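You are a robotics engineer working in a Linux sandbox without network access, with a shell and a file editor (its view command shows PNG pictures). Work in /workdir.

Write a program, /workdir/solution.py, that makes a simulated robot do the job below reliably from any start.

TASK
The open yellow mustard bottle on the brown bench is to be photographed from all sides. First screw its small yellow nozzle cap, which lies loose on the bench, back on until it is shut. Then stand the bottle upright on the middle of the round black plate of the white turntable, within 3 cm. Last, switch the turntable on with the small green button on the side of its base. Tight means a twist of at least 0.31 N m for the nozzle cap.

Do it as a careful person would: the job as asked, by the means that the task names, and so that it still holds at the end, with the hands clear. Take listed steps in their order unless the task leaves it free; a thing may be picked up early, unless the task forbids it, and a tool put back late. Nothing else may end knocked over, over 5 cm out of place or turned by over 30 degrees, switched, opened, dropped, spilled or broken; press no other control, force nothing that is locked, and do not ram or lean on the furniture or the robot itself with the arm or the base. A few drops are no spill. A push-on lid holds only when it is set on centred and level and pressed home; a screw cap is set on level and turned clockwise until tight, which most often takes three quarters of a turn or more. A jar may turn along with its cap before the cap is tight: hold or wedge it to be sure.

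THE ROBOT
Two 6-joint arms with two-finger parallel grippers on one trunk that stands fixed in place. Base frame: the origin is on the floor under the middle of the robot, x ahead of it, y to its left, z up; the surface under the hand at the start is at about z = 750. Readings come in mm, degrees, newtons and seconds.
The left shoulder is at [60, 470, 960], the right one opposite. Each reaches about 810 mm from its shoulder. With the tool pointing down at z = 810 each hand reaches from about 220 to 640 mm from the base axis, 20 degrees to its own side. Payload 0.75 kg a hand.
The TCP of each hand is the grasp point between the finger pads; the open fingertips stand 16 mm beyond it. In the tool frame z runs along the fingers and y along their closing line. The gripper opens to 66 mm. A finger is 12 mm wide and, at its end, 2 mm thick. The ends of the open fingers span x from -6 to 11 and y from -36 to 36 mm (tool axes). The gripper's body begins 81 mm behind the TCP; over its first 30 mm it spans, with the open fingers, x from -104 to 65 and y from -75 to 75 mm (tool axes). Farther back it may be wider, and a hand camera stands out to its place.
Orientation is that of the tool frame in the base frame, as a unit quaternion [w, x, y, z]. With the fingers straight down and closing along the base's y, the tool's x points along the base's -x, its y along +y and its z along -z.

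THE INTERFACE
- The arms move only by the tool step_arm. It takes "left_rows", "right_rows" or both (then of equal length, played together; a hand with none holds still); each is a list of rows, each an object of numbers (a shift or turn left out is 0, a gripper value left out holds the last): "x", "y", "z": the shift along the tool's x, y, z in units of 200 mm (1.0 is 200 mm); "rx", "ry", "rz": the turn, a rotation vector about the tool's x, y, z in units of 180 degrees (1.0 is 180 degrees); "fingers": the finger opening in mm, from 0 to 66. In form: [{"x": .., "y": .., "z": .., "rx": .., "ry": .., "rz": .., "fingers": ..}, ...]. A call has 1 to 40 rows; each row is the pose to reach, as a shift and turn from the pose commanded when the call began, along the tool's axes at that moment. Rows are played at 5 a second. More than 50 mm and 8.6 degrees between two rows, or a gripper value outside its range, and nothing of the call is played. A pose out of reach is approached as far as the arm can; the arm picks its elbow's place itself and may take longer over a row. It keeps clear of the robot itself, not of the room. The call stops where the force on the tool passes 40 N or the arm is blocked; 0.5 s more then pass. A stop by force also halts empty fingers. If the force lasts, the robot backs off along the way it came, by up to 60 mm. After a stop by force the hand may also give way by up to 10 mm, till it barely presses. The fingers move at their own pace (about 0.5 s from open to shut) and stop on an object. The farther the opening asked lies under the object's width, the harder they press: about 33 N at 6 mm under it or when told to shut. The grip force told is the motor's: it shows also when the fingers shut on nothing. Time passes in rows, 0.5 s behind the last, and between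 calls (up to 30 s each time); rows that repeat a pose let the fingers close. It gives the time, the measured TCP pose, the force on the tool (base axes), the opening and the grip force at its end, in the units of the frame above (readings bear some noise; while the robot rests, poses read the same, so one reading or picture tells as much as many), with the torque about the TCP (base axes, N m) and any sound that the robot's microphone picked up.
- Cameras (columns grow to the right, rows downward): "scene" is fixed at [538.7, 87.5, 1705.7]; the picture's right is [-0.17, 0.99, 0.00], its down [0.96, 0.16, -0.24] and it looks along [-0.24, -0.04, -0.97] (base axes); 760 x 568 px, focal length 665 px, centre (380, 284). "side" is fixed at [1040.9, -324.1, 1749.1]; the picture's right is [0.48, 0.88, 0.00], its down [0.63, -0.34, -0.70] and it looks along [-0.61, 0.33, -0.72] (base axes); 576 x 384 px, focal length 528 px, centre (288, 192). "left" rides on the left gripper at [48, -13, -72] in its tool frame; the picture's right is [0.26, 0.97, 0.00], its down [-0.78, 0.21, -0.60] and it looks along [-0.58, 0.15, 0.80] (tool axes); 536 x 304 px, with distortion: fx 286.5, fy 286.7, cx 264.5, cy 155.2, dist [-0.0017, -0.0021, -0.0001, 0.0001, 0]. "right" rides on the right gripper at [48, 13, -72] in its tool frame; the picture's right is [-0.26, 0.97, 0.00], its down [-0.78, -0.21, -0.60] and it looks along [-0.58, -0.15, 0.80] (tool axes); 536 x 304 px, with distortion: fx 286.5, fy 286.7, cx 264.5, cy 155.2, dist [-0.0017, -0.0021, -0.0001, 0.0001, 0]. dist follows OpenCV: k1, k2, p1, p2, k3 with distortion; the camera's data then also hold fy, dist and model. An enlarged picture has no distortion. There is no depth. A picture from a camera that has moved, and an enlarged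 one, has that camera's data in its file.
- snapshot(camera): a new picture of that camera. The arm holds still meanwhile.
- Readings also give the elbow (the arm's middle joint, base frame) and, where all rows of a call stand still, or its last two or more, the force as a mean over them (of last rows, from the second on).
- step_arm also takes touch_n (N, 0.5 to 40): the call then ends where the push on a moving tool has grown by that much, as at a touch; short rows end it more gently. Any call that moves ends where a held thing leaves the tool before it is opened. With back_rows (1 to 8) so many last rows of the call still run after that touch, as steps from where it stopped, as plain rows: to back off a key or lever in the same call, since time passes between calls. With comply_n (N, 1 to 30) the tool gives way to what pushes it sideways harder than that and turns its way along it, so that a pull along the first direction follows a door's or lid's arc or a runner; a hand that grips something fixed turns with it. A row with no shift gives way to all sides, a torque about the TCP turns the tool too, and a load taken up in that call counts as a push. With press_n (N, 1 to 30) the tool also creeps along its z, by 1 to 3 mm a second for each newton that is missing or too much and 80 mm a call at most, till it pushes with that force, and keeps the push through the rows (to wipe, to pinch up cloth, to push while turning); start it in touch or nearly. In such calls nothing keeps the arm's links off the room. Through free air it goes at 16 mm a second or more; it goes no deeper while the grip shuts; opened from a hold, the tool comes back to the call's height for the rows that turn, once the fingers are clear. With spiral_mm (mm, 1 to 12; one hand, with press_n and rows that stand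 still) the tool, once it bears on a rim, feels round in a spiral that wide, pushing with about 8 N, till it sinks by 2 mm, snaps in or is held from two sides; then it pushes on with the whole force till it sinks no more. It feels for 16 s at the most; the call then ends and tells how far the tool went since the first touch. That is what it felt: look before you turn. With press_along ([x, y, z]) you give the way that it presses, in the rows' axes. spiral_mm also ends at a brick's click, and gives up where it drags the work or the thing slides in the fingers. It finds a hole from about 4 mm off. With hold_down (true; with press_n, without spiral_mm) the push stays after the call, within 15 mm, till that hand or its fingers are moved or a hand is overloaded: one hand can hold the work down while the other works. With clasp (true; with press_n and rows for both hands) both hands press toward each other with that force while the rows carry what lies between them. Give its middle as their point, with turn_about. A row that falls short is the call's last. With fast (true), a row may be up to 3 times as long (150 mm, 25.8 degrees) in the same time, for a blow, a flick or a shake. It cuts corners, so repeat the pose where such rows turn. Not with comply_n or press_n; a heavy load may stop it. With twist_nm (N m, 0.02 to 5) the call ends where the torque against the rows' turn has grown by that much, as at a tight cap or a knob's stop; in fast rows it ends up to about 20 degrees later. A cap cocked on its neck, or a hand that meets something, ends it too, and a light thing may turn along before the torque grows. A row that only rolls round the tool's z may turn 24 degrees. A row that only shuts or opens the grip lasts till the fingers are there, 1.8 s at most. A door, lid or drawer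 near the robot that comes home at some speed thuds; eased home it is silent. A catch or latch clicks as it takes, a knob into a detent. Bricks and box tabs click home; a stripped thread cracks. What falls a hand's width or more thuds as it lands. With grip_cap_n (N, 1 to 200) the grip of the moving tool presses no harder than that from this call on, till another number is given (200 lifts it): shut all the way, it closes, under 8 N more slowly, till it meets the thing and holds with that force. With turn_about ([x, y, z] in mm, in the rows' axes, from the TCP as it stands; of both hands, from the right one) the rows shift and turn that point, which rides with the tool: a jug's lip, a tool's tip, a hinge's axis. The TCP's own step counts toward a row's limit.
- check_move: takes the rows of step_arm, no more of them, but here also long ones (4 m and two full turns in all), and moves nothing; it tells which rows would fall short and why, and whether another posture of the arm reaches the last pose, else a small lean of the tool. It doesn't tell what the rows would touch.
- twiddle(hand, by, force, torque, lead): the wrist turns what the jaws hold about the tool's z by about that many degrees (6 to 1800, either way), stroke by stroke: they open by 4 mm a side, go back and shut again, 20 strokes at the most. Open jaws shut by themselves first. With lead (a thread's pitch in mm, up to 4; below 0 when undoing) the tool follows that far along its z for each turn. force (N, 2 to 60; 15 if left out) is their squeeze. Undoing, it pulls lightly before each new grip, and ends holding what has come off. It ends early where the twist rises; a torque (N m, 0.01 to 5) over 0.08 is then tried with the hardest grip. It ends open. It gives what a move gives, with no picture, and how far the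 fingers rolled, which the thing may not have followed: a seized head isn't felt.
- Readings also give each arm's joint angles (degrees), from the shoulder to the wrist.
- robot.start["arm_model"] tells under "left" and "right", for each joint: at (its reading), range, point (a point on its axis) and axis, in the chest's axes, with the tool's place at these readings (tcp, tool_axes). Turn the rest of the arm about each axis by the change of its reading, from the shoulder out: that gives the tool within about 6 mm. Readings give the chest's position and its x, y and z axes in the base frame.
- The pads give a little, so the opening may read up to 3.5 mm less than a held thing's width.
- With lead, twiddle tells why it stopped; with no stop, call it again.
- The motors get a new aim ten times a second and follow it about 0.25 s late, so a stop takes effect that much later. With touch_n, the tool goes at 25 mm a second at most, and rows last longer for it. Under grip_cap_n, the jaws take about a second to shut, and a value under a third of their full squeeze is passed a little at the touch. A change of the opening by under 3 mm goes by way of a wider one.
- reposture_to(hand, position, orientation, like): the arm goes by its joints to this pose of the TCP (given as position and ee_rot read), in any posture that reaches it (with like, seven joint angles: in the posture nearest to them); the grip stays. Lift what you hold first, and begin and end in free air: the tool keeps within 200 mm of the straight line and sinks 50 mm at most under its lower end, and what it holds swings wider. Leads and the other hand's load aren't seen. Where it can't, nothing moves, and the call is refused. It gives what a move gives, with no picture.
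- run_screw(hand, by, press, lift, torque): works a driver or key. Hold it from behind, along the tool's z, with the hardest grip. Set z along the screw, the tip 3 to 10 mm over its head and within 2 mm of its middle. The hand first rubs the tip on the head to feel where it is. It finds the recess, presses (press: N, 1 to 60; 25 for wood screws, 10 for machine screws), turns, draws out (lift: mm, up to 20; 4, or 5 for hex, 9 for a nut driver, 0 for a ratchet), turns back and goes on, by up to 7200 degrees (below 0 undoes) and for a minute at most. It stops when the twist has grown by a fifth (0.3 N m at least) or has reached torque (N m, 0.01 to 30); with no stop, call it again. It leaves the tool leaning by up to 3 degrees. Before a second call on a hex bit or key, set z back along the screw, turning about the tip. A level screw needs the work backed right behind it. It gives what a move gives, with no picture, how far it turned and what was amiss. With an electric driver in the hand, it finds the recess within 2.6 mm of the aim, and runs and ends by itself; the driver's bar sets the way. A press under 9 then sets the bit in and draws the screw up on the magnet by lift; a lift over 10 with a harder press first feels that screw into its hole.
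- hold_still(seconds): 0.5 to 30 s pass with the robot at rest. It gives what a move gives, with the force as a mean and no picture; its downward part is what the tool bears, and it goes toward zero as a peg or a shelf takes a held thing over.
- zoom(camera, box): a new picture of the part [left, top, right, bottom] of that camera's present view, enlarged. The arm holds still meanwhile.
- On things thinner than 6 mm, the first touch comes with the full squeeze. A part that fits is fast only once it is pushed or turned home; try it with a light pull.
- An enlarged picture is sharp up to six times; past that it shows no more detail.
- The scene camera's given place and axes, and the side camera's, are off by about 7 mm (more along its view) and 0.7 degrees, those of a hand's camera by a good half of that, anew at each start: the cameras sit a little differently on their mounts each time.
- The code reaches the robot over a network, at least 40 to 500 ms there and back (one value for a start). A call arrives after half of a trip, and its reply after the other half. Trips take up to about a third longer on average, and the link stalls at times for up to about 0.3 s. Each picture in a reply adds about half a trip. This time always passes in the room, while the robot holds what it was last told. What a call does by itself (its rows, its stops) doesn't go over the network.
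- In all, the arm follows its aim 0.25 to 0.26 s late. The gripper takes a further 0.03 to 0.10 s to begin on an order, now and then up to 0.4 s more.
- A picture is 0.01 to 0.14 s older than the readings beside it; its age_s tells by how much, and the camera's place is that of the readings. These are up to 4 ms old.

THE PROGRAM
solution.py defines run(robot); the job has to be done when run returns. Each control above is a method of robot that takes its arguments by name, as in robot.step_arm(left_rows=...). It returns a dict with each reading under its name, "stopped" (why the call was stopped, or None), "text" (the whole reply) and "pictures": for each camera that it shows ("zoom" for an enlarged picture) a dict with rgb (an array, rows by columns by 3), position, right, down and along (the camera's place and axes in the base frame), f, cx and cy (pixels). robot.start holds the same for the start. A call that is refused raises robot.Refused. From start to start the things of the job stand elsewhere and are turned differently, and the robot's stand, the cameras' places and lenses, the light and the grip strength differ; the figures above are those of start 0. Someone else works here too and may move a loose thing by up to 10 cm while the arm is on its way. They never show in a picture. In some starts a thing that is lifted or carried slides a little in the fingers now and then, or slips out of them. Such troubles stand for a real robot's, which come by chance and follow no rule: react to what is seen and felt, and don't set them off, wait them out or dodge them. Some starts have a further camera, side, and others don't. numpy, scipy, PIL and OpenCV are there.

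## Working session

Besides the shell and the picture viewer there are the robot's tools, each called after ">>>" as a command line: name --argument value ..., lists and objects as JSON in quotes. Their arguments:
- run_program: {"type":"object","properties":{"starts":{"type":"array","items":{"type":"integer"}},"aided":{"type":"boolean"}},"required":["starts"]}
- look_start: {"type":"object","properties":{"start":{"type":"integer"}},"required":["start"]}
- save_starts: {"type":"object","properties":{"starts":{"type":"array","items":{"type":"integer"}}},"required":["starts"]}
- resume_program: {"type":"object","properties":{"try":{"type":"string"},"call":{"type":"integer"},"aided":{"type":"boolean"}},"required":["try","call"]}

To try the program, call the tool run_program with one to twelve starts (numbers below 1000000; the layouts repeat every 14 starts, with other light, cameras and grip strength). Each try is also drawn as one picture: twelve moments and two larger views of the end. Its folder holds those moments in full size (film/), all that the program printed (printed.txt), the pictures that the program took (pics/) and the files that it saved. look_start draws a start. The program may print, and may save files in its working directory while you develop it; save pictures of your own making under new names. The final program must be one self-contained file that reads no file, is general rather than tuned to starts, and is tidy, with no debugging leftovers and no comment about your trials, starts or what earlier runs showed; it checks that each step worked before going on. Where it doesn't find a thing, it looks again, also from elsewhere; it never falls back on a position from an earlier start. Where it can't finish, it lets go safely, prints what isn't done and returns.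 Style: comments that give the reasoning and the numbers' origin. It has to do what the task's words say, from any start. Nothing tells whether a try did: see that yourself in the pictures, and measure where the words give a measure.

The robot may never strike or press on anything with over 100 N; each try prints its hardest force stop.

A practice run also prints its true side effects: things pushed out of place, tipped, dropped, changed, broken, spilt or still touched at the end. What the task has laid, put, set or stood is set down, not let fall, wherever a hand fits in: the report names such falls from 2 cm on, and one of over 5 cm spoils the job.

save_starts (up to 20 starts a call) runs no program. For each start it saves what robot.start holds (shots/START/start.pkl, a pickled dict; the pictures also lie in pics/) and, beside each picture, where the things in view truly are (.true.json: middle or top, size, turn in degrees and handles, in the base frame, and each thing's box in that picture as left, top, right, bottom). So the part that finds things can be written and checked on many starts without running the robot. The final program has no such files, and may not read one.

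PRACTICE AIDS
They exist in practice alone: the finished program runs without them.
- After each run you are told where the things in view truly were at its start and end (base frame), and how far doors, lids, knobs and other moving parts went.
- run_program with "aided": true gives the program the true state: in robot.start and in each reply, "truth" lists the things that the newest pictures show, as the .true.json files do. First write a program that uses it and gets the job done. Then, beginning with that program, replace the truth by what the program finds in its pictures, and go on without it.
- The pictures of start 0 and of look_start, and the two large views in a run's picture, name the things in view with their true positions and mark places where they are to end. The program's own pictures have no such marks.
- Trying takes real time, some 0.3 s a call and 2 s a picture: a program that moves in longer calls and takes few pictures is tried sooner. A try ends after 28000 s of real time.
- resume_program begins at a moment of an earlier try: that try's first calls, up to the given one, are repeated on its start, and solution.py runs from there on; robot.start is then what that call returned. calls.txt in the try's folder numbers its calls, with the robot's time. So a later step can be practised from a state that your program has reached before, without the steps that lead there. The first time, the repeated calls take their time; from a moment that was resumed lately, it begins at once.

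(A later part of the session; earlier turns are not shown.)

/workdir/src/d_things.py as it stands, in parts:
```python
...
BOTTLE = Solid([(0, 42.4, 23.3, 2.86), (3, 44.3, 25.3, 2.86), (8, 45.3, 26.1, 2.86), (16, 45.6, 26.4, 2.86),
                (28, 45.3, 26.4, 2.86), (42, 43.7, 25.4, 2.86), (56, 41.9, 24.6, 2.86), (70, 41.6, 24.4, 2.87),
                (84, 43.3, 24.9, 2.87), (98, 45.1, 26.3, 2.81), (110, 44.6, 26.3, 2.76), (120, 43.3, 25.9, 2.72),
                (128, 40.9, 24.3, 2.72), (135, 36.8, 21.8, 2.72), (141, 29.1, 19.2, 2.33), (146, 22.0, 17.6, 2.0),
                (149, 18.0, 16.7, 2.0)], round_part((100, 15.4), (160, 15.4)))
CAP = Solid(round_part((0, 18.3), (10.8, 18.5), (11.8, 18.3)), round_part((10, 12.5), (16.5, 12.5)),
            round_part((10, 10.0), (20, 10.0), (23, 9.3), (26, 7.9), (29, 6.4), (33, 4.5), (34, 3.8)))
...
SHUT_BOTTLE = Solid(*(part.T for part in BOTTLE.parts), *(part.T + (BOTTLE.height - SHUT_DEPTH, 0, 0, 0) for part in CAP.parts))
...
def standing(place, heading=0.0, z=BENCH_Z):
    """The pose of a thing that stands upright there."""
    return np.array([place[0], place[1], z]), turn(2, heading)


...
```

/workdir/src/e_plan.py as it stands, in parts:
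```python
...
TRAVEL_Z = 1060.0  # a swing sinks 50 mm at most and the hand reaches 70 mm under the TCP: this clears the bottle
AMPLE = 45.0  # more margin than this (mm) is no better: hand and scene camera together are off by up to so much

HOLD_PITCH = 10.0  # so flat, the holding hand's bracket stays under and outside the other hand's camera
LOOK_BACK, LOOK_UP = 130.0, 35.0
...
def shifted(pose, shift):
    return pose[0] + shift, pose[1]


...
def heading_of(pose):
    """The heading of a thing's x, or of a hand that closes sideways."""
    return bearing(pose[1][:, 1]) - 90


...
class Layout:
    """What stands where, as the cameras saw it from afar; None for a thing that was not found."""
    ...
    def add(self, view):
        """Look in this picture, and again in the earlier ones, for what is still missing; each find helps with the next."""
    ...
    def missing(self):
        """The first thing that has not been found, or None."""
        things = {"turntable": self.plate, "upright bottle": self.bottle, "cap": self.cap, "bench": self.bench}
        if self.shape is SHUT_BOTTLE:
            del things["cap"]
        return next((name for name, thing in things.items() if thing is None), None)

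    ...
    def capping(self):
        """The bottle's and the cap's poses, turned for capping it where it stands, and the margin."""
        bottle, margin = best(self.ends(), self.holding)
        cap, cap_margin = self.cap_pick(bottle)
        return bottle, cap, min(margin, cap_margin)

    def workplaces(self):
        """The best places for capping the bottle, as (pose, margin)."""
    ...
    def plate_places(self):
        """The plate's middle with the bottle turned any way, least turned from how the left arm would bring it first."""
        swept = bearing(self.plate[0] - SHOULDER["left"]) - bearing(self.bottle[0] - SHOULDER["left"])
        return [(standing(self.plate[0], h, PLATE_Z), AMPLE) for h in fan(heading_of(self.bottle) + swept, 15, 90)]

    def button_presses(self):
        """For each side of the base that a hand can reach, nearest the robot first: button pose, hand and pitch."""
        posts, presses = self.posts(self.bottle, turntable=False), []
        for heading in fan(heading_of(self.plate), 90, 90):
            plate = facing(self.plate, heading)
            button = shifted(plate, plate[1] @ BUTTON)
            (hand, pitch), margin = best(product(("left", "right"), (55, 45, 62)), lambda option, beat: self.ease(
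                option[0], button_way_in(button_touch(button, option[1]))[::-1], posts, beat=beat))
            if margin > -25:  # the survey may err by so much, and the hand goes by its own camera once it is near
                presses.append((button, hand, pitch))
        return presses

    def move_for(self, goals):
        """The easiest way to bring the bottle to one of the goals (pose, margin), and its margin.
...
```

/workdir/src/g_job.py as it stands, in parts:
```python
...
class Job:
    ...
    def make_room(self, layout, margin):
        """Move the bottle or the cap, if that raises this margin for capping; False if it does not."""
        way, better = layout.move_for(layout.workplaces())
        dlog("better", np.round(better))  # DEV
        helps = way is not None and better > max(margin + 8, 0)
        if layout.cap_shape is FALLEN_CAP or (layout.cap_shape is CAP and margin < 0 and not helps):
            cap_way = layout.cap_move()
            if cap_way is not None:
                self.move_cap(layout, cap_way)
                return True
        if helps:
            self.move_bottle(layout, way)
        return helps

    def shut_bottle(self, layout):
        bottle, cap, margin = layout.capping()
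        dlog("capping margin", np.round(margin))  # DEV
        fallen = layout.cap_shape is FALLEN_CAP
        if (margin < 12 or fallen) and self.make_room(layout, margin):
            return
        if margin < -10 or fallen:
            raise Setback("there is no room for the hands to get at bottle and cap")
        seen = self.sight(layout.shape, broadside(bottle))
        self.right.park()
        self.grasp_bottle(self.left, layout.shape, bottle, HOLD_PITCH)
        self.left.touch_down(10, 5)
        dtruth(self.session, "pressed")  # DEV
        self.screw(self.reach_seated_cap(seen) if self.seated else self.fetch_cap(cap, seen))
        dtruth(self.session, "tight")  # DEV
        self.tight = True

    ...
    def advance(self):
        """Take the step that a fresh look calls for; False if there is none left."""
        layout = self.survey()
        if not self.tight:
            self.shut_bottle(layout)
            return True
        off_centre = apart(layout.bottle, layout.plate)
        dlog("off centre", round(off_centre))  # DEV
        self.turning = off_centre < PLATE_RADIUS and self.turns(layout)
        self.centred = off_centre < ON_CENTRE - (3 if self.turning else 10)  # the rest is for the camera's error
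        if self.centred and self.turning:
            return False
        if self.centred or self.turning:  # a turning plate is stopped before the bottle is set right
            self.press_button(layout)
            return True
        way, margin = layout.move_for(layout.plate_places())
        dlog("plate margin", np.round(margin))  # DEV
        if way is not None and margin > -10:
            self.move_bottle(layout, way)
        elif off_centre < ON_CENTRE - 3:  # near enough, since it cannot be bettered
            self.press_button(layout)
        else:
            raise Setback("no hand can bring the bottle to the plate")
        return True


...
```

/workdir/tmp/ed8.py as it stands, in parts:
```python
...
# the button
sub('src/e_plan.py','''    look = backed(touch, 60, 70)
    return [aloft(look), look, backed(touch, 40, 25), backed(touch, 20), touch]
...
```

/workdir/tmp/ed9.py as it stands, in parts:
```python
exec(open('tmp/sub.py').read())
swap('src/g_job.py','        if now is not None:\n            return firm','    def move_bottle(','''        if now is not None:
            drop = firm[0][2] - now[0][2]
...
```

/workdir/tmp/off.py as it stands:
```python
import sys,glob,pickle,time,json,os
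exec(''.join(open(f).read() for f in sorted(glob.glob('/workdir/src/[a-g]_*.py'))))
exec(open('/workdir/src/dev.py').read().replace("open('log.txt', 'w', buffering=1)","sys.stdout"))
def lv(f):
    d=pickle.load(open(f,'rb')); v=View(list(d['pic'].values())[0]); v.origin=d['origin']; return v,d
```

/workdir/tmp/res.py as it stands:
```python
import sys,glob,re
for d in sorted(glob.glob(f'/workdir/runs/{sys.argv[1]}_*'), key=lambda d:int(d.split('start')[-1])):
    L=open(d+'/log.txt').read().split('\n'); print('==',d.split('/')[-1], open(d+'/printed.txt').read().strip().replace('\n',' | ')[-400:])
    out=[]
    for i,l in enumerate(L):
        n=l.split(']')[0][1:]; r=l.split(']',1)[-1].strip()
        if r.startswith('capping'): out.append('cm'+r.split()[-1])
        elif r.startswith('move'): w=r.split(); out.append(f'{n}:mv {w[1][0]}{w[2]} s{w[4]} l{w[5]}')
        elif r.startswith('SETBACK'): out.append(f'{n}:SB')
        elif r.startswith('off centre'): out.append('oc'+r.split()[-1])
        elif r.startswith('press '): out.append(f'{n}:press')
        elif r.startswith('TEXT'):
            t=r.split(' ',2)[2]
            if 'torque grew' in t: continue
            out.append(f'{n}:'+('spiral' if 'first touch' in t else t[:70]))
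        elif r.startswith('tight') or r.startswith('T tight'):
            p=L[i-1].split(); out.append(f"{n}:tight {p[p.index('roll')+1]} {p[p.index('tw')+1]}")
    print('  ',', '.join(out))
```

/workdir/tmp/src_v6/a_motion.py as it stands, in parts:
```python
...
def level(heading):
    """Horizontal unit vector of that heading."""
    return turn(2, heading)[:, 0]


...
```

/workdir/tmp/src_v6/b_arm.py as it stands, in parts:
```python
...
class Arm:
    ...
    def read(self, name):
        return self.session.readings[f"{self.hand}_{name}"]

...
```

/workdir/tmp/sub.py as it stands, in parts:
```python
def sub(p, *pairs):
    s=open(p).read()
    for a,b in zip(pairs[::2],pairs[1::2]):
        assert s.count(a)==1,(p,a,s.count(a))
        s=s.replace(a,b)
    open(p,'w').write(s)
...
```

```bash
cd /workdir && cat > tmp/t21.py <<'EOF'
# planner under survey errors: every layout, errors of 32 mm in 8 directions
exec(open('/workdir/tmp/off.py').read())
import re, copy
from multiprocessing import Pool
cv2.setNumThreads(1)
def dlog(*a): pass
def first(d):
    for l in open(d+'/log.txt'):
        if '] survey' in l and l.count('array')==3: return f"{d}/f{int(l[1:].split(']')[0]):03d}.pkl"
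base={}
for d in sorted(glob.glob('runs/04[249]_*')):
    k=int(d.split('start')[1])%14; v,D=lv(first(d)); L=Layout(BOTTLE,[]); L.add(v)
    if not L.missing() and (k not in base or len(L.clutter)>len(base[k].clutter)): L.views=[]; base[k]=L
R=float(sys.argv[1]); KS=[int(a) for a in sys.argv[2:]] or range(14)
def one(a):
    k,h=a; L=copy.deepcopy(base[k]); L.shape=BOTTLE; L.cap_shape=CAP; rng=np.random.default_rng(k*100+h)
    true=np.round((L.plate[0][:2]-(20,0))/50)*50+(20,0); e=np.r_[true-L.plate[0][:2],0]+R*level(h)
    L.bottle,L.cap,L.plate=(shifted(p,e) for p in (L.bottle,L.cap,L.plate)); L.bench=(L.bench+e[:2]).astype(np.float32); L.clutter=L.clutter+e[:2]
    out=[]; n=0
    while n<6:
        b,c,m=L.capping()
        if m>=12: break
        w,bt=L.move_for(L.workplaces())
        if w is None or not bt>max(m+8,0): out.append(f'(b{bt:.0f})'); break
        n+=1; L.bottle=standing(w[5][0][:2]+rng.normal(0,9,2),heading_of(w[5])+rng.normal(0,3))
    s=f'{n}mv{"".join(out)} c{m:.0f}'; bad=m<-10 or n>3
    if m>=-10:
        L.shape=SHUT_BOTTLE; L.cap=None; w,pm=L.move_for(L.plate_places()); s+=f' p{pm:.0f}'; bad|=w is None or pm<=-10
        if w is not None:
            L.bottle=w[5]; P=L.button_presses(); ok=bool(P) and abs(heading_of(P[0][0]))<20; bad|=not ok; s+='' if ok else ' NOBUTTON'
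    return k,('!!' if bad else '')+f'{h}:'+s
with Pool(2) as p: O=p.map(one,list(product(KS,range(0,360,45))),1)
for k in KS: print(k,base[k].plate[0][:2].round(),' | '.join(s for j,s in O if j==k))
EOF
time python3 tmp/t21.py 32
```

```text
0 [480. 204.] 0:1mv c24 p38 | 45:1mv c19 p38 | 90:2mv c15 p38 | 135:1mv(b12) c12 p38 | 180:2mv(b16) c10 p38 | 225:2mv c33 p38 | 270:2mv c34 p38 | !!315:0mv(b-2) c-146
1 [452.  86.] 0:1mv c31 p38 | 45:1mv c45 p38 | 90:1mv c35 p38 | 135:1mv c15 p27 | 180:2mv c28 p23 | 225:1mv c27 p38 | 270:1mv c31 p38 | 315:1mv c39 p38
2 [462. 150.] 0:1mv c24 p38 | 45:1mv c19 p38 | 90:1mv c14 p38 | 135:1mv c13 p38 | 180:1mv c14 p38 | 225:1mv c18 p38 | 270:1mv c22 p38 | 315:1mv c29 p38
3 [423. 201.] 0:1mv c40 p38 | 45:1mv c30 p38 | 90:1mv c19 p35 | 135:1mv c20 p20 | 180:1mv c16 p16 | 225:2mv c15 p15 | 270:1mv c25 p38 | 315:1mv c15 p32
4 [460. 205.] 0:1mv c18 p38 | 45:1mv c14 p38 | 90:1mv c21 p38 | 135:1mv(b16) c11 p38 | 180:2mv(b16) c9 p38 | 225:1mv c30 p38 | 270:1mv c32 p38 | 315:1mv c28 p38
5 [524. 210.] 0:1mv c18 p38 | 45:2mv(b9) c3 p38 | 90:1mv(b6) c-1 p38 | 135:1mv c14 p38 | 180:1mv c23 p38 | 225:1mv c17 p38 | 270:1mv c23 p38 | 315:1mv c17 p38
6 [468. 138.] 0:1mv c45 p38 | 45:1mv c44 p36 | 90:1mv c37 p38 | 135:1mv c20 p31 | 180:1mv c31 p37 | 225:1mv c33 p38 | 270:1mv c39 p38 | 315:1mv c36 p38
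7 [472. 148.] 0:1mv c40 p38 | 45:1mv c21 p38 | 90:1mv c30 p38 | 135:1mv c22 p38 | 180:1mv c21 p23 | 225:1mv c25 p23 | 270:1mv c35 p38 | 315:1mv c31 p38
8 [468.  84.] 0:1mv c45 p38 | 45:1mv c38 p38 | 90:1mv c36 p38 | 135:1mv c29 p38 | 180:1mv c22 p37 | 225:1mv c22 p37 | 270:1mv c14 p31 | 315:1mv c22 p27
9 [462. 198.] 0:1mv c45 p38 | 45:1mv c45 p38 | 90:1mv c45 p38 | 135:1mv c34 p38 | 180:1mv c42 p38 | 225:1mv c27 p38 | 270:1mv c40 p38 | 315:1mv c45 p38
10 [526. 207.] 0:1mv(b14) c8 p38 | 45:1mv(b6) c4 p38 | 90:1mv(b3) c-3 p38 | 135:1mv c15 p38 | 180:1mv c14 p38 | 225:1mv c24 p38 | 270:1mv c27 p38 | 315:2mv c21 p38
11 [471. 111.] 0:1mv c35 p38 | 45:1mv c40 p38 | 90:1mv c36 p38 | 135:1mv c32 p38 | 180:2mv c22 p37 | 225:1mv c23 p34 | 270:1mv c35 p38 | 315:1mv c36 p38
12 [425. 102.] 0:1mv c30 p38 | 45:1mv c31 p38 | 90:1mv c24 p38 | 135:1mv c12 p12 | 180:1mv(b7) c8 p23 | 225:1mv(b10) c6 p31 | 270:3mv c15 p31 | 315:1mv c28 p38
13 [566. 132.] 0:1mv(b18) c11 p38 | 45:1mv(b14) c8 p38 | 90:1mv c15 p38 | 135:1mv c25 p38 | 180:1mv c31 p38 | 225:1mv c39 p38 | 270:1mv c25 p38 | 315:1mv c15 p38
real	4m17.970s
user	8m1.163s
sys	0m0.603s
```

```bash
cd /workdir && python3 - <<'EOF'
exec(open('tmp/sub.py').read())
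sub('src/e_plan.py','''hand and scene camera together are off by up to so much
''','''hand and scene camera together are off by up to so much
SCANT = -15.0  # down to this margin a plan is still tried if there is no better: the survey alone is often off by so much
''','''            if margin > -25:  # the survey may err by so much, and the hand goes by its own camera once it is near
''','''            if margin > 2 * SCANT:  # the last of the way goes by the hand's camera, where the survey's error does not count
''')
sub('src/g_job.py','better > max(margin + 8, 0)','better > max(margin + 8, SCANT)','if margin < -10 or fallen','if margin < SCANT or fallen','margin > -10:','margin > SCANT:')
sub('tmp/t21.py','max(m+8,0)','max(m+8,SCANT)')
EOF
python3 tmp/t21.py 40 0 4 && ./build.sh && grep -n "margin < 12\|margin + 8\|margin < 0" src/g_job.py
```

```text
0 [480. 204.] 0:1mv c23 p38 | 45:1mv(b12) c12 p38 | 90:2mv(b16) c10 p38 | 135:1mv(b4) c6 p38 | !!180:5mv(b14) c10 p38 | 225:1mv c14 p38 | 270:2mv c34 p38 | 315:1mv c36 p38
4 [460. 205.] 0:1mv c25 p38 | 45:1mv c14 p38 | 90:1mv c18 p38 | 135:1mv(b9) c3 p38 | 180:3mv(b14) c10 p38 | 225:1mv c21 p36 | 270:1mv c31 p38 | 315:1mv c28 p38
1898 solution.py
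395:        helps = way is not None and better > max(margin + 8, SCANT)
396:        if layout.cap_shape is FALLEN_CAP or (layout.cap_shape is CAP and margin < 0 and not helps):
409:        if (margin < 12 or fallen) and self.make_room(layout, margin):
```

>>> run_program --starts '[160,161,162,163,164,165,166,167,168,169,170,171]'

```text
start 160: the program ran to its end; ended at 415 s after 267 calls; force stops 0; side effects: none; picture: runs/050_start160/film.png
truly, at the start (base frame, mm): mustard bottle middle [389.0, -147.0, 830.0], turned 180.0 degrees; photo turntable top [470.0, 150.0, 797.0], turned 0.0 degrees; turntable button middle [373.0, 92.0, 769.0], slid to -0.0 (shut 0.0, open 2.0); nozzle cap middle [400.0, -245.0, 767.0], turned 180.0 degrees; turntable plate middle [470.0, 150.0, 793.0], turned to -0.0 degrees (shut 0.0, open 90.0); photo turntable middle [470.0, 150.0, 768.0], turned -90.0 degrees; soup can middle [620.0, -345.0, 801.0], turned 180.0 degrees; battery pack middle [576.0, 150.0, 769.0], turned -90.0 degrees
truly, at the end (base frame, mm): mustard bottle middle [476.0, 144.0, 877.0], turned -102.0 degrees; photo turntable top [470.0, 150.0, 797.0], turned -46.0 degrees; turntable button middle [373.0, 92.0, 769.0], slid to -0.0 (shut 0.0, open 2.0); nozzle cap middle [476.0, 144.0, 966.0], turned 152.0 degrees
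truly, parts that move: turntable button slides from 0 (shut) to 2 (open) mm: -0 at the start, -0 to 1.7 on the way, -0 at the end; turntable plate turns from 0 (shut) to 90 (open) degrees: -0 at the start, -2 to 187.3 on the way, 187.3 at the end

start 161: the program ran to its end; ended at 409 s after 260 calls; force stops 0; side effects: none; picture: runs/050_start161/film.png
truly, at the start (base frame, mm): mustard bottle middle [391.0, -55.0, 830.0], turned 180.0 degrees; photo turntable top [470.0, 150.0, 797.0], turned 0.0 degrees; turntable button middle [373.0, 92.0, 769.0], slid to -0.0 (shut 0.0, open 2.0); nozzle cap middle [287.0, -180.0, 767.0], turned -180.0 degrees; turntable plate middle [470.0, 150.0, 793.0], turned to -0.0 degrees (shut 0.0, open 90.0); photo turntable middle [470.0, 150.0, 768.0], turned -90.0 degrees; soup can middle [507.0, -280.0, 801.0], turned 180.0 degrees; battery pack middle [576.0, 150.0, 769.0], turned -90.0 degrees
truly, at the end (base frame, mm): mustard bottle middle [472.0, 146.0, 877.0], turned -120.0 degrees; photo turntable top [470.0, 150.0, 797.0], turned -66.0 degrees; turntable button middle [373.0, 92.0, 769.0], slid to -0.0 (shut 0.0, open 2.0); soup can middle [507.0, -280.0, 801.0], turned 180.0 degrees; nozzle cap middle [472.0, 146.0, 966.0], turned 144.0 degrees
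truly, parts that move: turntable button slides from 0 (shut) to 2 (open) mm: -0 at the start, -0 to 0.8 on the way, -0 at the end; turntable plate turns from 0 (shut) to 90 (open) degrees: -0 at the start, -0.8 to 169 on the way, 169 at the end

start 162: the program ran to its end; ended at 418 s after 279 calls; force stops 0; side effects: none; picture: runs/050_start162/film.png
truly, at the start (base frame, mm): mustard bottle middle [453.0, -168.0, 830.0], turned 180.0 degrees; photo turntable top [470.0, 100.0, 797.0], turned 0.0 degrees; turntable button middle [373.0, 42.0, 769.0], slid to -0.0 (shut 0.0, open 2.0); turntable plate middle [470.0, 100.0, 793.0], turned to -0.0 degrees (shut 0.0, open 90.0); photo turntable middle [470.0, 100.0, 768.0], turned -90.0 degrees; battery pack middle [576.0, 100.0, 769.0], turned -90.0 degrees; nozzle cap middle [353.0, -230.0, 767.0], turned 180.0 degrees; soup can middle [573.0, -330.0, 801.0], turned 180.0 degrees
truly, at the end (base frame, mm): mustard bottle middle [465.0, 92.0, 877.0], turned -137.0 degrees; photo turntable top [470.0, 100.0, 797.0], turned -83.0 degrees; turntable button middle [373.0, 42.0, 769.0], slid to -0.0 (shut 0.0, open 2.0)
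truly, parts that move: turntable button slides from 0 (shut) to 2 (open) mm: -0 at the start, -0 to 1.2 on the way, -0 at the end; turntable plate turns from 0 (shut) to 90 (open) degrees: -0 at the start, -4.5 to 164.3 on the way, 164.3 at the end
Setback: the bottle slides in the fingers.

start 163: the program ran to its end; ended at 386 s after 255 calls; force stops 0; side effects: none; picture: runs/050_start163/film.png
truly, at the start (base frame, mm): mustard bottle middle [327.0, -112.0, 830.0], turned 180.0 degrees; photo turntable top [470.0, 200.0, 797.0], turned 0.0 degrees; turntable button middle [373.0, 142.0, 769.0], slid to -0.0 (shut 0.0, open 2.0); turntable plate middle [470.0, 200.0, 793.0], turned to -0.0 degrees (shut 0.0, open 90.0); photo turntable middle [470.0, 200.0, 768.0], turned -90.0 degrees; battery pack middle [576.0, 200.0, 769.0], turned -90.0 degrees; nozzle cap middle [400.0, -235.0, 767.0], turned 180.0 degrees
truly, at the end (base frame, mm): mustard bottle middle [471.0, 195.0, 877.0], turned -111.0 degrees; photo turntable top [470.0, 200.0, 797.0], turned -61.0 degrees; turntable button middle [373.0, 142.0, 769.0], slid to -0.0 (shut 0.0, open 2.0); nozzle cap middle [471.0, 195.0, 966.0], turned 151.0 degrees
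truly, parts that move: turntable button slides from 0 (shut) to 2 (open) mm: -0 at the start, -0 to 1.8 on the way, -0 at the end; turntable plate turns from 0 (shut) to 90 (open) degrees: -0 at the start, -0.4 to 184.9 on the way, 184.9 at the end

start 164: the program ran to its end; ended at 416 s after 271 calls; force stops 0; side effects: none; picture: runs/050_start164/film.png
truly, at the start (base frame, mm): mustard bottle middle [316.0, -46.0, 830.0], turned 180.0 degrees; photo turntable top [520.0, 200.0, 797.0], turned 0.0 degrees; turntable button middle [423.0, 142.0, 769.0], slid to -0.0 (shut 0.0, open 2.0); nozzle cap middle [319.0, -130.0, 767.0], turned 180.0 degrees; soup can middle [539.0, -230.0, 801.0], turned 180.0 degrees; turntable plate middle [520.0, 200.0, 793.0], turned to -0.0 degrees (shut 0.0, open 90.0); photo turntable middle [520.0, 200.0, 768.0], turned -90.0 degrees
truly, at the end (base frame, mm): mustard bottle middle [517.0, 194.0, 877.0], turned -131.0 degrees; photo turntable top [520.0, 200.0, 797.0], turned -66.0 degrees; turntable button middle [423.0, 142.0, 769.0], slid to -0.0 (shut 0.0, open 2.0); nozzle cap middle [517.0, 194.0, 966.0], turned 0.0 degrees
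truly, parts that move: turntable button slides from 0 (shut) to 2 (open) mm: -0 at the start, -0 to 1.2 on the way, -0 at the end; turntable plate turns from 0 (shut) to 90 (open) degrees: -0 at the start, -0.7 to 182.7 on the way, 182.7 at the end
Setback: the bottle slides in the fingers.

start 165: the program ran to its end; ended at 420 s after 259 calls; force stops 0; side effects: none; picture: runs/050_start165/film.png
truly, at the start (base frame, mm): mustard bottle middle [484.0, -122.0, 830.0], turned 180.0 degrees; photo turntable top [470.0, 100.0, 797.0], turned 0.0 degrees; turntable button middle [373.0, 42.0, 769.0], slid to -0.0 (shut 0.0, open 2.0); nozzle cap middle [341.0, -230.0, 767.0], turned 180.0 degrees; turntable plate middle [470.0, 100.0, 793.0], turned to -0.0 degrees (shut 0.0, open 90.0); photo turntable middle [470.0, 100.0, 768.0], turned -90.0 degrees; soup can middle [561.0, -330.0, 801.0], turned 180.0 degrees; battery pack middle [576.0, 100.0, 769.0], turned -90.0 degrees
truly, at the end (base frame, mm): mustard bottle middle [476.0, 89.0, 877.0], turned -101.0 degrees; photo turntable top [470.0, 100.0, 797.0], turned -44.0 degrees; turntable button middle [373.0, 42.0, 769.0], slid to -0.0 (shut 0.0, open 2.0)
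truly, parts that move: turntable button slides from 0 (shut) to 2 (open) mm: -0 at the start, -0 to 1.2 on the way, -0 at the end; turntable plate turns from 0 (shut) to 90 (open) degrees: -0 at the start, -0 to 188 on the way, 188 at the end

start 166: the program ran to its end; ended at 409 s after 288 calls; force stops 0; side effects: none; picture: runs/050_start166/film.png
truly, at the start (base frame, mm): mustard bottle middle [378.0, -150.0, 830.0], turned 180.0 degrees; photo turntable top [420.0, 100.0, 797.0], turned 0.0 degrees; turntable button middle [323.0, 42.0, 769.0], slid to -0.0 (shut 0.0, open 2.0); turntable plate middle [420.0, 100.0, 793.0], turned to -0.0 degrees (shut 0.0, open 90.0); photo turntable middle [420.0, 100.0, 768.0], turned -90.0 degrees; battery pack middle [526.0, 100.0, 769.0], turned -90.0 degrees; nozzle cap middle [417.0, -230.0, 767.0], turned 180.0 degrees
truly, at the end (base frame, mm): mustard bottle middle [424.0, 95.0, 877.0], turned -150.0 degrees; photo turntable top [420.0, 100.0, 797.0], turned -68.0 degrees; turntable button middle [323.0, 42.0, 769.0], slid to -0.0 (shut 0.0, open 2.0)
truly, parts that move: turntable button slides from 0 (shut) to 2 (open) mm: -0 at the start, -0 to 1.2 on the way, -0 at the end; turntable plate turns from 0 (shut) to 90 (open) degrees: -0 at the start, -0 to 176.5 on the way, 176.5 at the end

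start 167: the program ran to its end; ended at 1364 s after 977 calls; force stops 0; side effects: none; picture: runs/050_start167/film.png
truly, at the start (base frame, mm): mustard bottle middle [377.0, 12.0, 830.0], turned 180.0 degrees; photo turntable top [570.0, 150.0, 797.0], turned 0.0 degrees; turntable button middle [473.0, 92.0, 769.0], slid to -0.0 (shut 0.0, open 2.0); turntable plate middle [570.0, 150.0, 793.0], turned to -0.0 degrees (shut 0.0, open 90.0); nozzle cap middle [351.0, -180.0, 767.0], turned 180.0 degrees; photo turntable middle [570.0, 150.0, 768.0], turned -90.0 degrees; battery pack middle [676.0, 150.0, 769.0], turned -90.0 degrees; soup can middle [571.0, -280.0, 801.0], turned 180.0 degrees
truly, at the end (base frame, mm): mustard bottle middle [380.0, -70.0, 830.0], turned 107.0 degrees; photo turntable top [570.0, 150.0, 797.0], turned 0.0 degrees; turntable button middle [473.0, 92.0, 769.0], slid to -0.0 (shut 0.0, open 2.0); nozzle cap middle [363.0, -193.0, 767.0], turned -180.0 degrees; soup can middle [571.0, -280.0, 801.0], turned 180.0 degrees; turntable plate middle [570.0, 150.0, 793.0], turned to -0.0 degrees (shut 0.0, open 90.0); photo turntable middle [570.0, 150.0, 768.0], turned -90.0 degrees; battery pack middle [676.0, 150.0, 769.0], turned -90.0 degrees
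truly, parts that move: turntable button slides from 0 (shut) to 2 (open) mm: -0 at the start, -0 to -0 on the way, -0 at the end; turntable plate turns from 0 (shut) to 90 (open) degrees: -0 at the start, -0 to -0 on the way, -0 at the end
Setback: the right camera does not find the cap over the bottle.
Setback: the right camera does not find the cap.
Setback: the right camera does not find the cap over the bottle.
Setback: the right camera does not find the cap.
Setback: the cap is not where it was seen before.
Setback: the right camera does not find the cap over the bottle.
Setback: the right camera does not find the cap over the bottle.
Setback: the right camera does not find the cap over the bottle.
Setback: the right camera does not find the cap over the bottle.
Setback: the right camera does not find the cap over the bottle.
Setback: the right camera does not find the cap.
Setback: the right camera does not find the cap.
Setback: the right camera does not find the cap over the bottle.
Setback: the right camera does not find the cap over the bottle.
Setback: the right camera does not find the cap.
Not done: the cap is not screwed tight.
Not done: the bottle is not on the plate's middle.
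Not done: the turntable is not switched on.

start 168: the program ran to its end; ended at 404 s after 256 calls; force stops 0; side effects: none; picture: runs/050_start168/film.png
truly, at the start (base frame, mm): mustard bottle middle [573.0, 27.0, 830.0], turned 180.0 degrees; photo turntable top [470.0, 200.0, 797.0], turned 0.0 degrees; turntable button middle [373.0, 142.0, 769.0], slid to -0.0 (shut 0.0, open 2.0); turntable plate middle [470.0, 200.0, 793.0], turned to -0.0 degrees (shut 0.0, open 90.0); photo turntable middle [470.0, 200.0, 768.0], turned -90.0 degrees; nozzle cap middle [400.0, -98.0, 767.0], turned 180.0 degrees; battery pack middle [576.0, 200.0, 769.0], turned -90.0 degrees
truly, at the end (base frame, mm): mustard bottle middle [472.0, 182.0, 877.0], turned 54.0 degrees; photo turntable top [470.0, 200.0, 797.0], turned -58.0 degrees; turntable button middle [373.0, 142.0, 769.0], slid to -0.0 (shut 0.0, open 2.0); nozzle cap middle [472.0, 182.0, 966.0], turned 76.0 degrees
truly, parts that move: turntable button slides from 0 (shut) to 2 (open) mm: -0 at the start, -0 to 1.1 on the way, -0 at the end; turntable plate turns from 0 (shut) to 90 (open) degrees: -0 at the start, -0 to 180.7 on the way, 180.7 at the end

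start 169: the program ran to its end; ended at 551 s after 342 calls; force stops 0; side effects: none; picture: runs/050_start169/film.png
truly, at the start (base frame, mm): mustard bottle middle [444.0, -171.0, 830.0], turned 180.0 degrees; photo turntable top [470.0, 100.0, 797.0], turned 0.0 degrees; turntable button middle [373.0, 42.0, 769.0], slid to -0.0 (shut 0.0, open 2.0); turntable plate middle [470.0, 100.0, 793.0], turned to -0.0 degrees (shut 0.0, open 90.0); photo turntable middle [470.0, 100.0, 768.0], turned -90.0 degrees; soup can middle [519.0, -330.0, 801.0], turned 180.0 degrees; battery pack middle [576.0, 100.0, 769.0], turned -90.0 degrees; nozzle cap middle [299.0, -230.0, 767.0], turned 180.0 degrees
truly, at the end (base frame, mm): mustard bottle middle [469.0, 93.0, 877.0], turned -95.0 degrees; photo turntable top [470.0, 100.0, 797.0], turned -35.0 degrees; turntable button middle [373.0, 42.0, 769.0], slid to -0.0 (shut 0.0, open 2.0); soup can middle [519.0, -330.0, 801.0], turned 180.0 degrees
truly, parts that move: turntable button slides from 0 (shut) to 2 (open) mm: -0 at the start, -0 to 0.9 on the way, -0 at the end; turntable plate turns from 0 (shut) to 90 (open) degrees: -0 at the start, -0.2 to 186.7 on the way, 186.7 at the end
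Setback: the cap is not where it was seen before.
Setback: the cap is not where it was seen before.

start 170: the program ran to its end; ended at 548 s after 336 calls; force stops 0; side effects: none; picture: runs/050_start170/film.png
truly, at the start (base frame, mm): mustard bottle middle [510.0, -114.0, 830.0], turned 180.0 degrees; photo turntable top [470.0, 150.0, 797.0], turned 0.0 degrees; turntable button middle [373.0, 92.0, 769.0], slid to -0.0 (shut 0.0, open 2.0); turntable plate middle [470.0, 150.0, 793.0], turned to -0.0 degrees (shut 0.0, open 90.0); photo turntable middle [470.0, 150.0, 768.0], turned -90.0 degrees; nozzle cap middle [400.0, -100.0, 767.0], turned -180.0 degrees; battery pack middle [576.0, 150.0, 769.0], turned -90.0 degrees; soup can middle [620.0, -200.0, 801.0], turned 180.0 degrees
truly, at the end (base frame, mm): mustard bottle middle [474.0, 140.0, 877.0], turned -103.0 degrees; photo turntable top [470.0, 150.0, 797.0], turned -29.0 degrees; turntable button middle [373.0, 92.0, 769.0], slid to -0.0 (shut 0.0, open 2.0); nozzle cap middle [474.0, 140.0, 966.0], turned 173.0 degrees
truly, parts that move: turntable button slides from 0 (shut) to 2 (open) mm: -0 at the start, -0 to 1.2 on the way, -0 at the end; turntable plate turns from 0 (shut) to 90 (open) degrees: -0 at the start, -0 to 190.9 on the way, 190.9 at the end
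Setback: the cap slides in the fingers.

start 171: the program ran to its end; ended at 455 s after 285 calls; force stops 0; side effects: none; picture: runs/050_start171/film.png
truly, at the start (base frame, mm): mustard bottle middle [420.0, 56.0, 830.0], turned 180.0 degrees; photo turntable top [420.0, 200.0, 797.0], turned 0.0 degrees; turntable button middle [323.0, 142.0, 769.0], slid to -0.0 (shut 0.0, open 2.0); nozzle cap middle [350.0, -188.0, 767.0], turned -180.0 degrees; turntable plate middle [420.0, 200.0, 793.0], turned to -0.0 degrees (shut 0.0, open 90.0); photo turntable middle [420.0, 200.0, 768.0], turned -90.0 degrees; battery pack middle [526.0, 200.0, 769.0], turned -90.0 degrees; soup can middle [570.0, -288.0, 801.0], turned 180.0 degrees
truly, at the end (base frame, mm): mustard bottle middle [424.0, 188.0, 877.0], turned 62.0 degrees; photo turntable top [420.0, 200.0, 797.0], turned -63.0 degrees; turntable button middle [323.0, 142.0, 769.0], slid to -0.0 (shut 0.0, open 2.0); nozzle cap middle [424.0, 188.0, 966.0], turned 96.0 degrees
truly, parts that move: turntable button slides from 0 (shut) to 2 (open) mm: -0 at the start, -0 to 0.9 on the way, -0 at the end; turntable plate turns from 0 (shut) to 90 (open) degrees: -0 at the start, -0.5 to 172.2 on the way, 172.2 at the end
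Setback: the bottle slides in the fingers.
```

```bash
cd /workdir; python3 tmp/res.py 050 | grep -v "^==" | cut -c1-250; awk -F'[][]' '$2>=45 && $2<=150' runs/050_start167/log.txt | grep "fit\|SETB\|closed\|held\|in-hand" | cut -c1-200 | head -50; echo; grep -B3 SETB runs/050_start169/log.txt | cut -c1-170;  grep survey runs/050_start169/log.txt | head -4
```

```text
   cm-51.0, 5:mv r70 s0 l30, cm43.0, 99:spiral, 176:tight 359.5 0.64, oc266, 188:mv l40 s0 l90, oc7, 244:press, 259:heard: click, oc8
   cm-15.0, 5:mv r55 s0 l30, cm34.0, 170:tight 362.3 0.67, oc211, 182:mv l25 s0 l90, oc4, 236:press, 252:heard: click, oc4
   cm-94.0, 6:mv r70 s0 l30, cm39.0, 102:spiral, 159:tight 355.7 0.64, oc235, 171:mv l25 s0 l90, 193:SB, oc236, 197:mv l25 s0 l90, oc8, 254:press, 271:heard: click, oc9
   cm-22.0, 6:mv r70 s0 l30, cm38.0, 163:tight 358.2 0.64, oc276, 175:mv l25 s0 l90, oc5, 232:press, 247:heard: click, oc5
   cm-22.0, 6:mv r70 s0 l30, cm-0.0, 43:mv l55 s0 l30, 66:SB, cm14.0, 182:tight 358.2 0.66, oc292, 193:mv l40 s0 l90, oc7, 248:press, 263:heard: click, oc5
   cm-61.0, 5:mv r55 s0 l30, cm14.0, 171:tight 361.7 0.7, oc208, 182:mv l25 s0 l90, oc14, 235:press, 251:heard: click, oc12
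   cm-52.0, 5:mv r55 s0 l30, cm0.0, 46:mv r55 s0 l30, cm19.0, 200:tight 360.0 0.66, oc252, 211:mv l40 s40 l90, oc5, 266:press, 280:heard: click, oc7
   cm-22.0, 6:mv l55 s0 l30, cm20.0, 99:SB, cm18.0, 133:SB, cm8.0, 141:mv l40 s40 l30, cm19.0, 231:SB, cm18.0, 265:SB, cm15.0, 301:SB, cm16.0, 369:SB, cm9.0, 379:mv l40 s40 l30, cm24.0, 478:SB, cm24.0, 546:SB, cm16.0, 612:SB, cm16.0, 678:SB, cm1.0, 6
   cm-136.0, 5:mv l10 s80 l30, cm34.0, 101:spiral, 170:tight 353.8 0.65, oc256, 181:mv l40 s0 l90, oc17, 235:press, 248:heard: click, oc18
   cm-82.0, 6:mv r70 s0 l30, cm32.0, 70:SB, cm31.0, 102:SB, cm1.0, 110:mv l55 s0 l30, cm35.0, 250:tight 362.0 0.62, oc220, 262:mv l25 s0 l90, oc8, 317:press, 334:heard: click, oc7
   cm-85.0, 6:mv r55 s0 l90, cm29.0, 119:SB, cm31.0, 184:spiral, 250:tight 352.7 0.69, oc228, 261:mv l40 s0 l90, oc9, 312:press, 328:heard: click, oc10
   cm-73.0, 5:mv l55 s0 l30, cm31.0, 92:spiral, 168:tight 355.8 0.7, oc285, 180:mv l25 s0 l90, 201:SB, oc292, 205:mv l25 s0 l90, oc11, 264:press, 277:heard: click, oc13
[46]     fit bottle [1.0, 1.0] [360.7 -43.9 751.3] up [-0.1 -2.4] hd -83
[48]     fit bottle [1.0, 0.87, 0.54] [360.9 -45.2 751.2] up [ 0.1 -2.3] hd -83
[53]     fit bottle [0.82] [403.6 -48.2 766.5] up [1.8 1.6] hd -84
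[55]     fit bottle [0.88, 0.88] [399.9 -46.2 764.1] up [2.3 2.2] hd -83
[57]     fit bottle [0.94, 0.94] [398.9 -45.9 761.8] up [1.9 2.5] hd -82
[59]     fit bottle [0.94, 0.97] [394.3 -48.1 760.5] up [2.1 3. ] hd -82
[61]    closed 50.4
[65]     fit cap [0.95, 0.95] [ 347.2 -173.7  748.3] up [-0.  -0.2] hd -233
[67]     fit cap [0.64, 1.0, 1.0] [ 350.3 -177.6  751.1] up [-0.2 -1.5] hd -233
[69]     fit cap [1.0, 1.0, 0.42] [ 352.1 -178.   750.4] up [-0.3 -1.8] hd -233
[71]     fit cap [1.0, 1.0, 0.69] [ 352.3 -178.9  750.3] up [-0.4 -1.8] hd -233
[72]    closed 36.0
[73]     fit cap [1.0, 1.0] [ 355.3 -177.1  750.6] up [-0.6 -1.9] hd -233
[75]     fit cap [1.0, 1.0] [ 356.1 -177.2  790. ] up [-0.8 -2. ] hd -233
[75]    cap in-hand (array([ 0.1,  0.2, -0.3]), 0)
[77]     fit cap [0.82, 0.82] [ 355.  -176.4  978.4] up [ 0.1 -0.8] hd -233
[77]    cap in-hand (array([ 0.2, -0.2,  0.8]), 2)
[80]     fit2 0.77 neck [364.4 -56.3 910.8] up [ 0.1 -2.3] hd -83 cap-neck [-5.7  1.3 63.4] capup [ 1.1 -2.3] capmid-botmid [ -5.2  -2.6 160.3]
[99] SETBACK the right camera does not find the cap over the bottle
[112]     fit bottle [0.9, 0.9] [361.3 -45.5 750.7] up [ 0.1 -2.2] hd -84
[114]     fit bottle [1.0, 1.0] [362.3 -46.7 750.9] up [-0.2 -2.4] hd -83
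[116]     fit bottle [1.0, 1.0] [362.5 -47.6 750.3] up [-0.2 -2.4] hd -83
[121]     fit bottle [0.89] [405.8 -55.7 766.8] up [1.3 3.6] hd -85
[123]     fit bottle [0.94, 0.92] [401.8 -51.5 764.6] up [1.9 3.6] hd -84
[125]     fit bottle [0.92, 0.92] [400.7 -50.6 762.2] up [1.6 3.3] hd -84
[127]     fit bottle [0.94, 0.94] [395.3 -52.  761.2] up [1.9 3.4] hd -83
[129]    closed 50.5
[133]     fit cap []
[133] SETBACK the right camera does not find the cap
[144]     fit bottle [0.92, 0.9] [388.4 -60.2 767.5] up [2.9 3. ] hd -84
[146]     fit bottle [0.94, 0.9] [388.9 -59.9 767.8] up [2.8 3. ] hd -83
[148]     fit bottle [0.9, 0.76] [385.7 -58.1 765. ] up [3.1 2.8] hd -82
[150]     fit bottle [0.93] [381.3 -58.9 762.8] up [3.5 3. ] hd -82

[68]    mv r [ 241.2 -219.9 1055.7] err [-0.5 -4.2 -4.3] [-0.7  0.5 -0.1] q [ 54  -9 101   0  89  58] 66.0 
[69]    mv r [ 239.2 -216.9  896.6] err [-2.5 -1.2 -1.4] [-0.4  0.4 -0.2] q [ 55   0 123   0  58  59] 66.0 
[70]     fit cap [1.0, 1.0, 1.0] [280.1 -71.5 782.9] up [-0.1  0.3] hd -4
[70] SETBACK the cap is not where it was seen before
--
[100]    mv r [ 240.7 -218.4 1055.6] err [-1.  -3.1 -4.4] [-0.9  0.5 -0.1] q [ 54  -9 101   0  89  59] 66.0 
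[101]    mv r [ 241.3 -216.5  896.4] err [-0.4 -1.2 -1.6] [-0.3  0.4  0.1] q [ 54   0 123   0  57  59] 66.0 
[102]     fit cap [1.0, 1.0, 1.0] [280.1 -73.9 783.6] up [-0.4 -0.5] hd -4
[102] SETBACK the cap is not where it was seen before
[6] survey (array([ 443., -164.,  750.]), -1) (array([ 298., -220.,  750.]), 0) (array([473., 105., 797.]), -1)  0
[46] survey (array([299., -10., 750.]), 86) (array([ 299., -220.,  750.]), 0) (array([473., 105., 797.]), -1)  0
[78] survey (array([300., -12., 750.]), 86) (array([ 299., -220.,  750.]), 0) (array([473., 105., 797.]), -1)  0
[110] survey (array([300., -14., 750.]), 85) (array([ 299., -220.,  750.]), 0) (array([473., 105., 797.]), -1)  0
```

```bash
cd /workdir && ls && ls src tmp | head -100 && wc -l src/* && cp -r src tmp/src_v7
```

```text
build.sh
pics
runs
shots
solution.py
src
start0
tmp
src:
a_motion.py
b_arm.py
c_vision.py
d_things.py
dev.py
e_plan.py
f_hand.py
g_job.py

tmp:
an1.py
an2.py
an3.py
an4.py
an5.py
an6.py
capset.py
capst.py
e1.py
e10.py
e11.py
e12.py
e13.py
e14.py
e15.py
e16.py
e17.py
e2.py
e20.py
e21.py
e22.py
e23.py
e24.py
e25.py
e3.py
e4.py
e5.py
e6.py
e7.py
e8.py
e9.py
ed1.py
ed2.py
ed3.py
ed4.py
ed5.py
ed6.py
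ed7.py
ed8.py
ed9.py
fallen.png
fing.py
fing2.py
layouts.pkl
lg.sh
lib0.py
m.png
m0.png
m1.png
m2.png
m3.png
mont.py
none.txt
o00.png
o01.png
o02.png
o03.png
o04.png
o05.png
o06.png
o07.png
o08.png
o09.png
o1.png
o10.png
o11.png
o12.png
o13.png
o14.png
o15.png
o16.png
o17.png
o18.png
o19.png
o2.png
o7.png
off.py
plat.py
q1.py
q2.py
q3.py
q4.py
q5.py
q6.py
q7.py
reg.py
reg2.py
res.py
shape1.pkl
  128 src/a_motion.py
  156 src/b_arm.py
  211 src/c_vision.py
  272 src/d_things.py
   65 src/dev.py
  386 src/e_plan.py
  158 src/f_hand.py
  522 src/g_job.py
 1898 total
```

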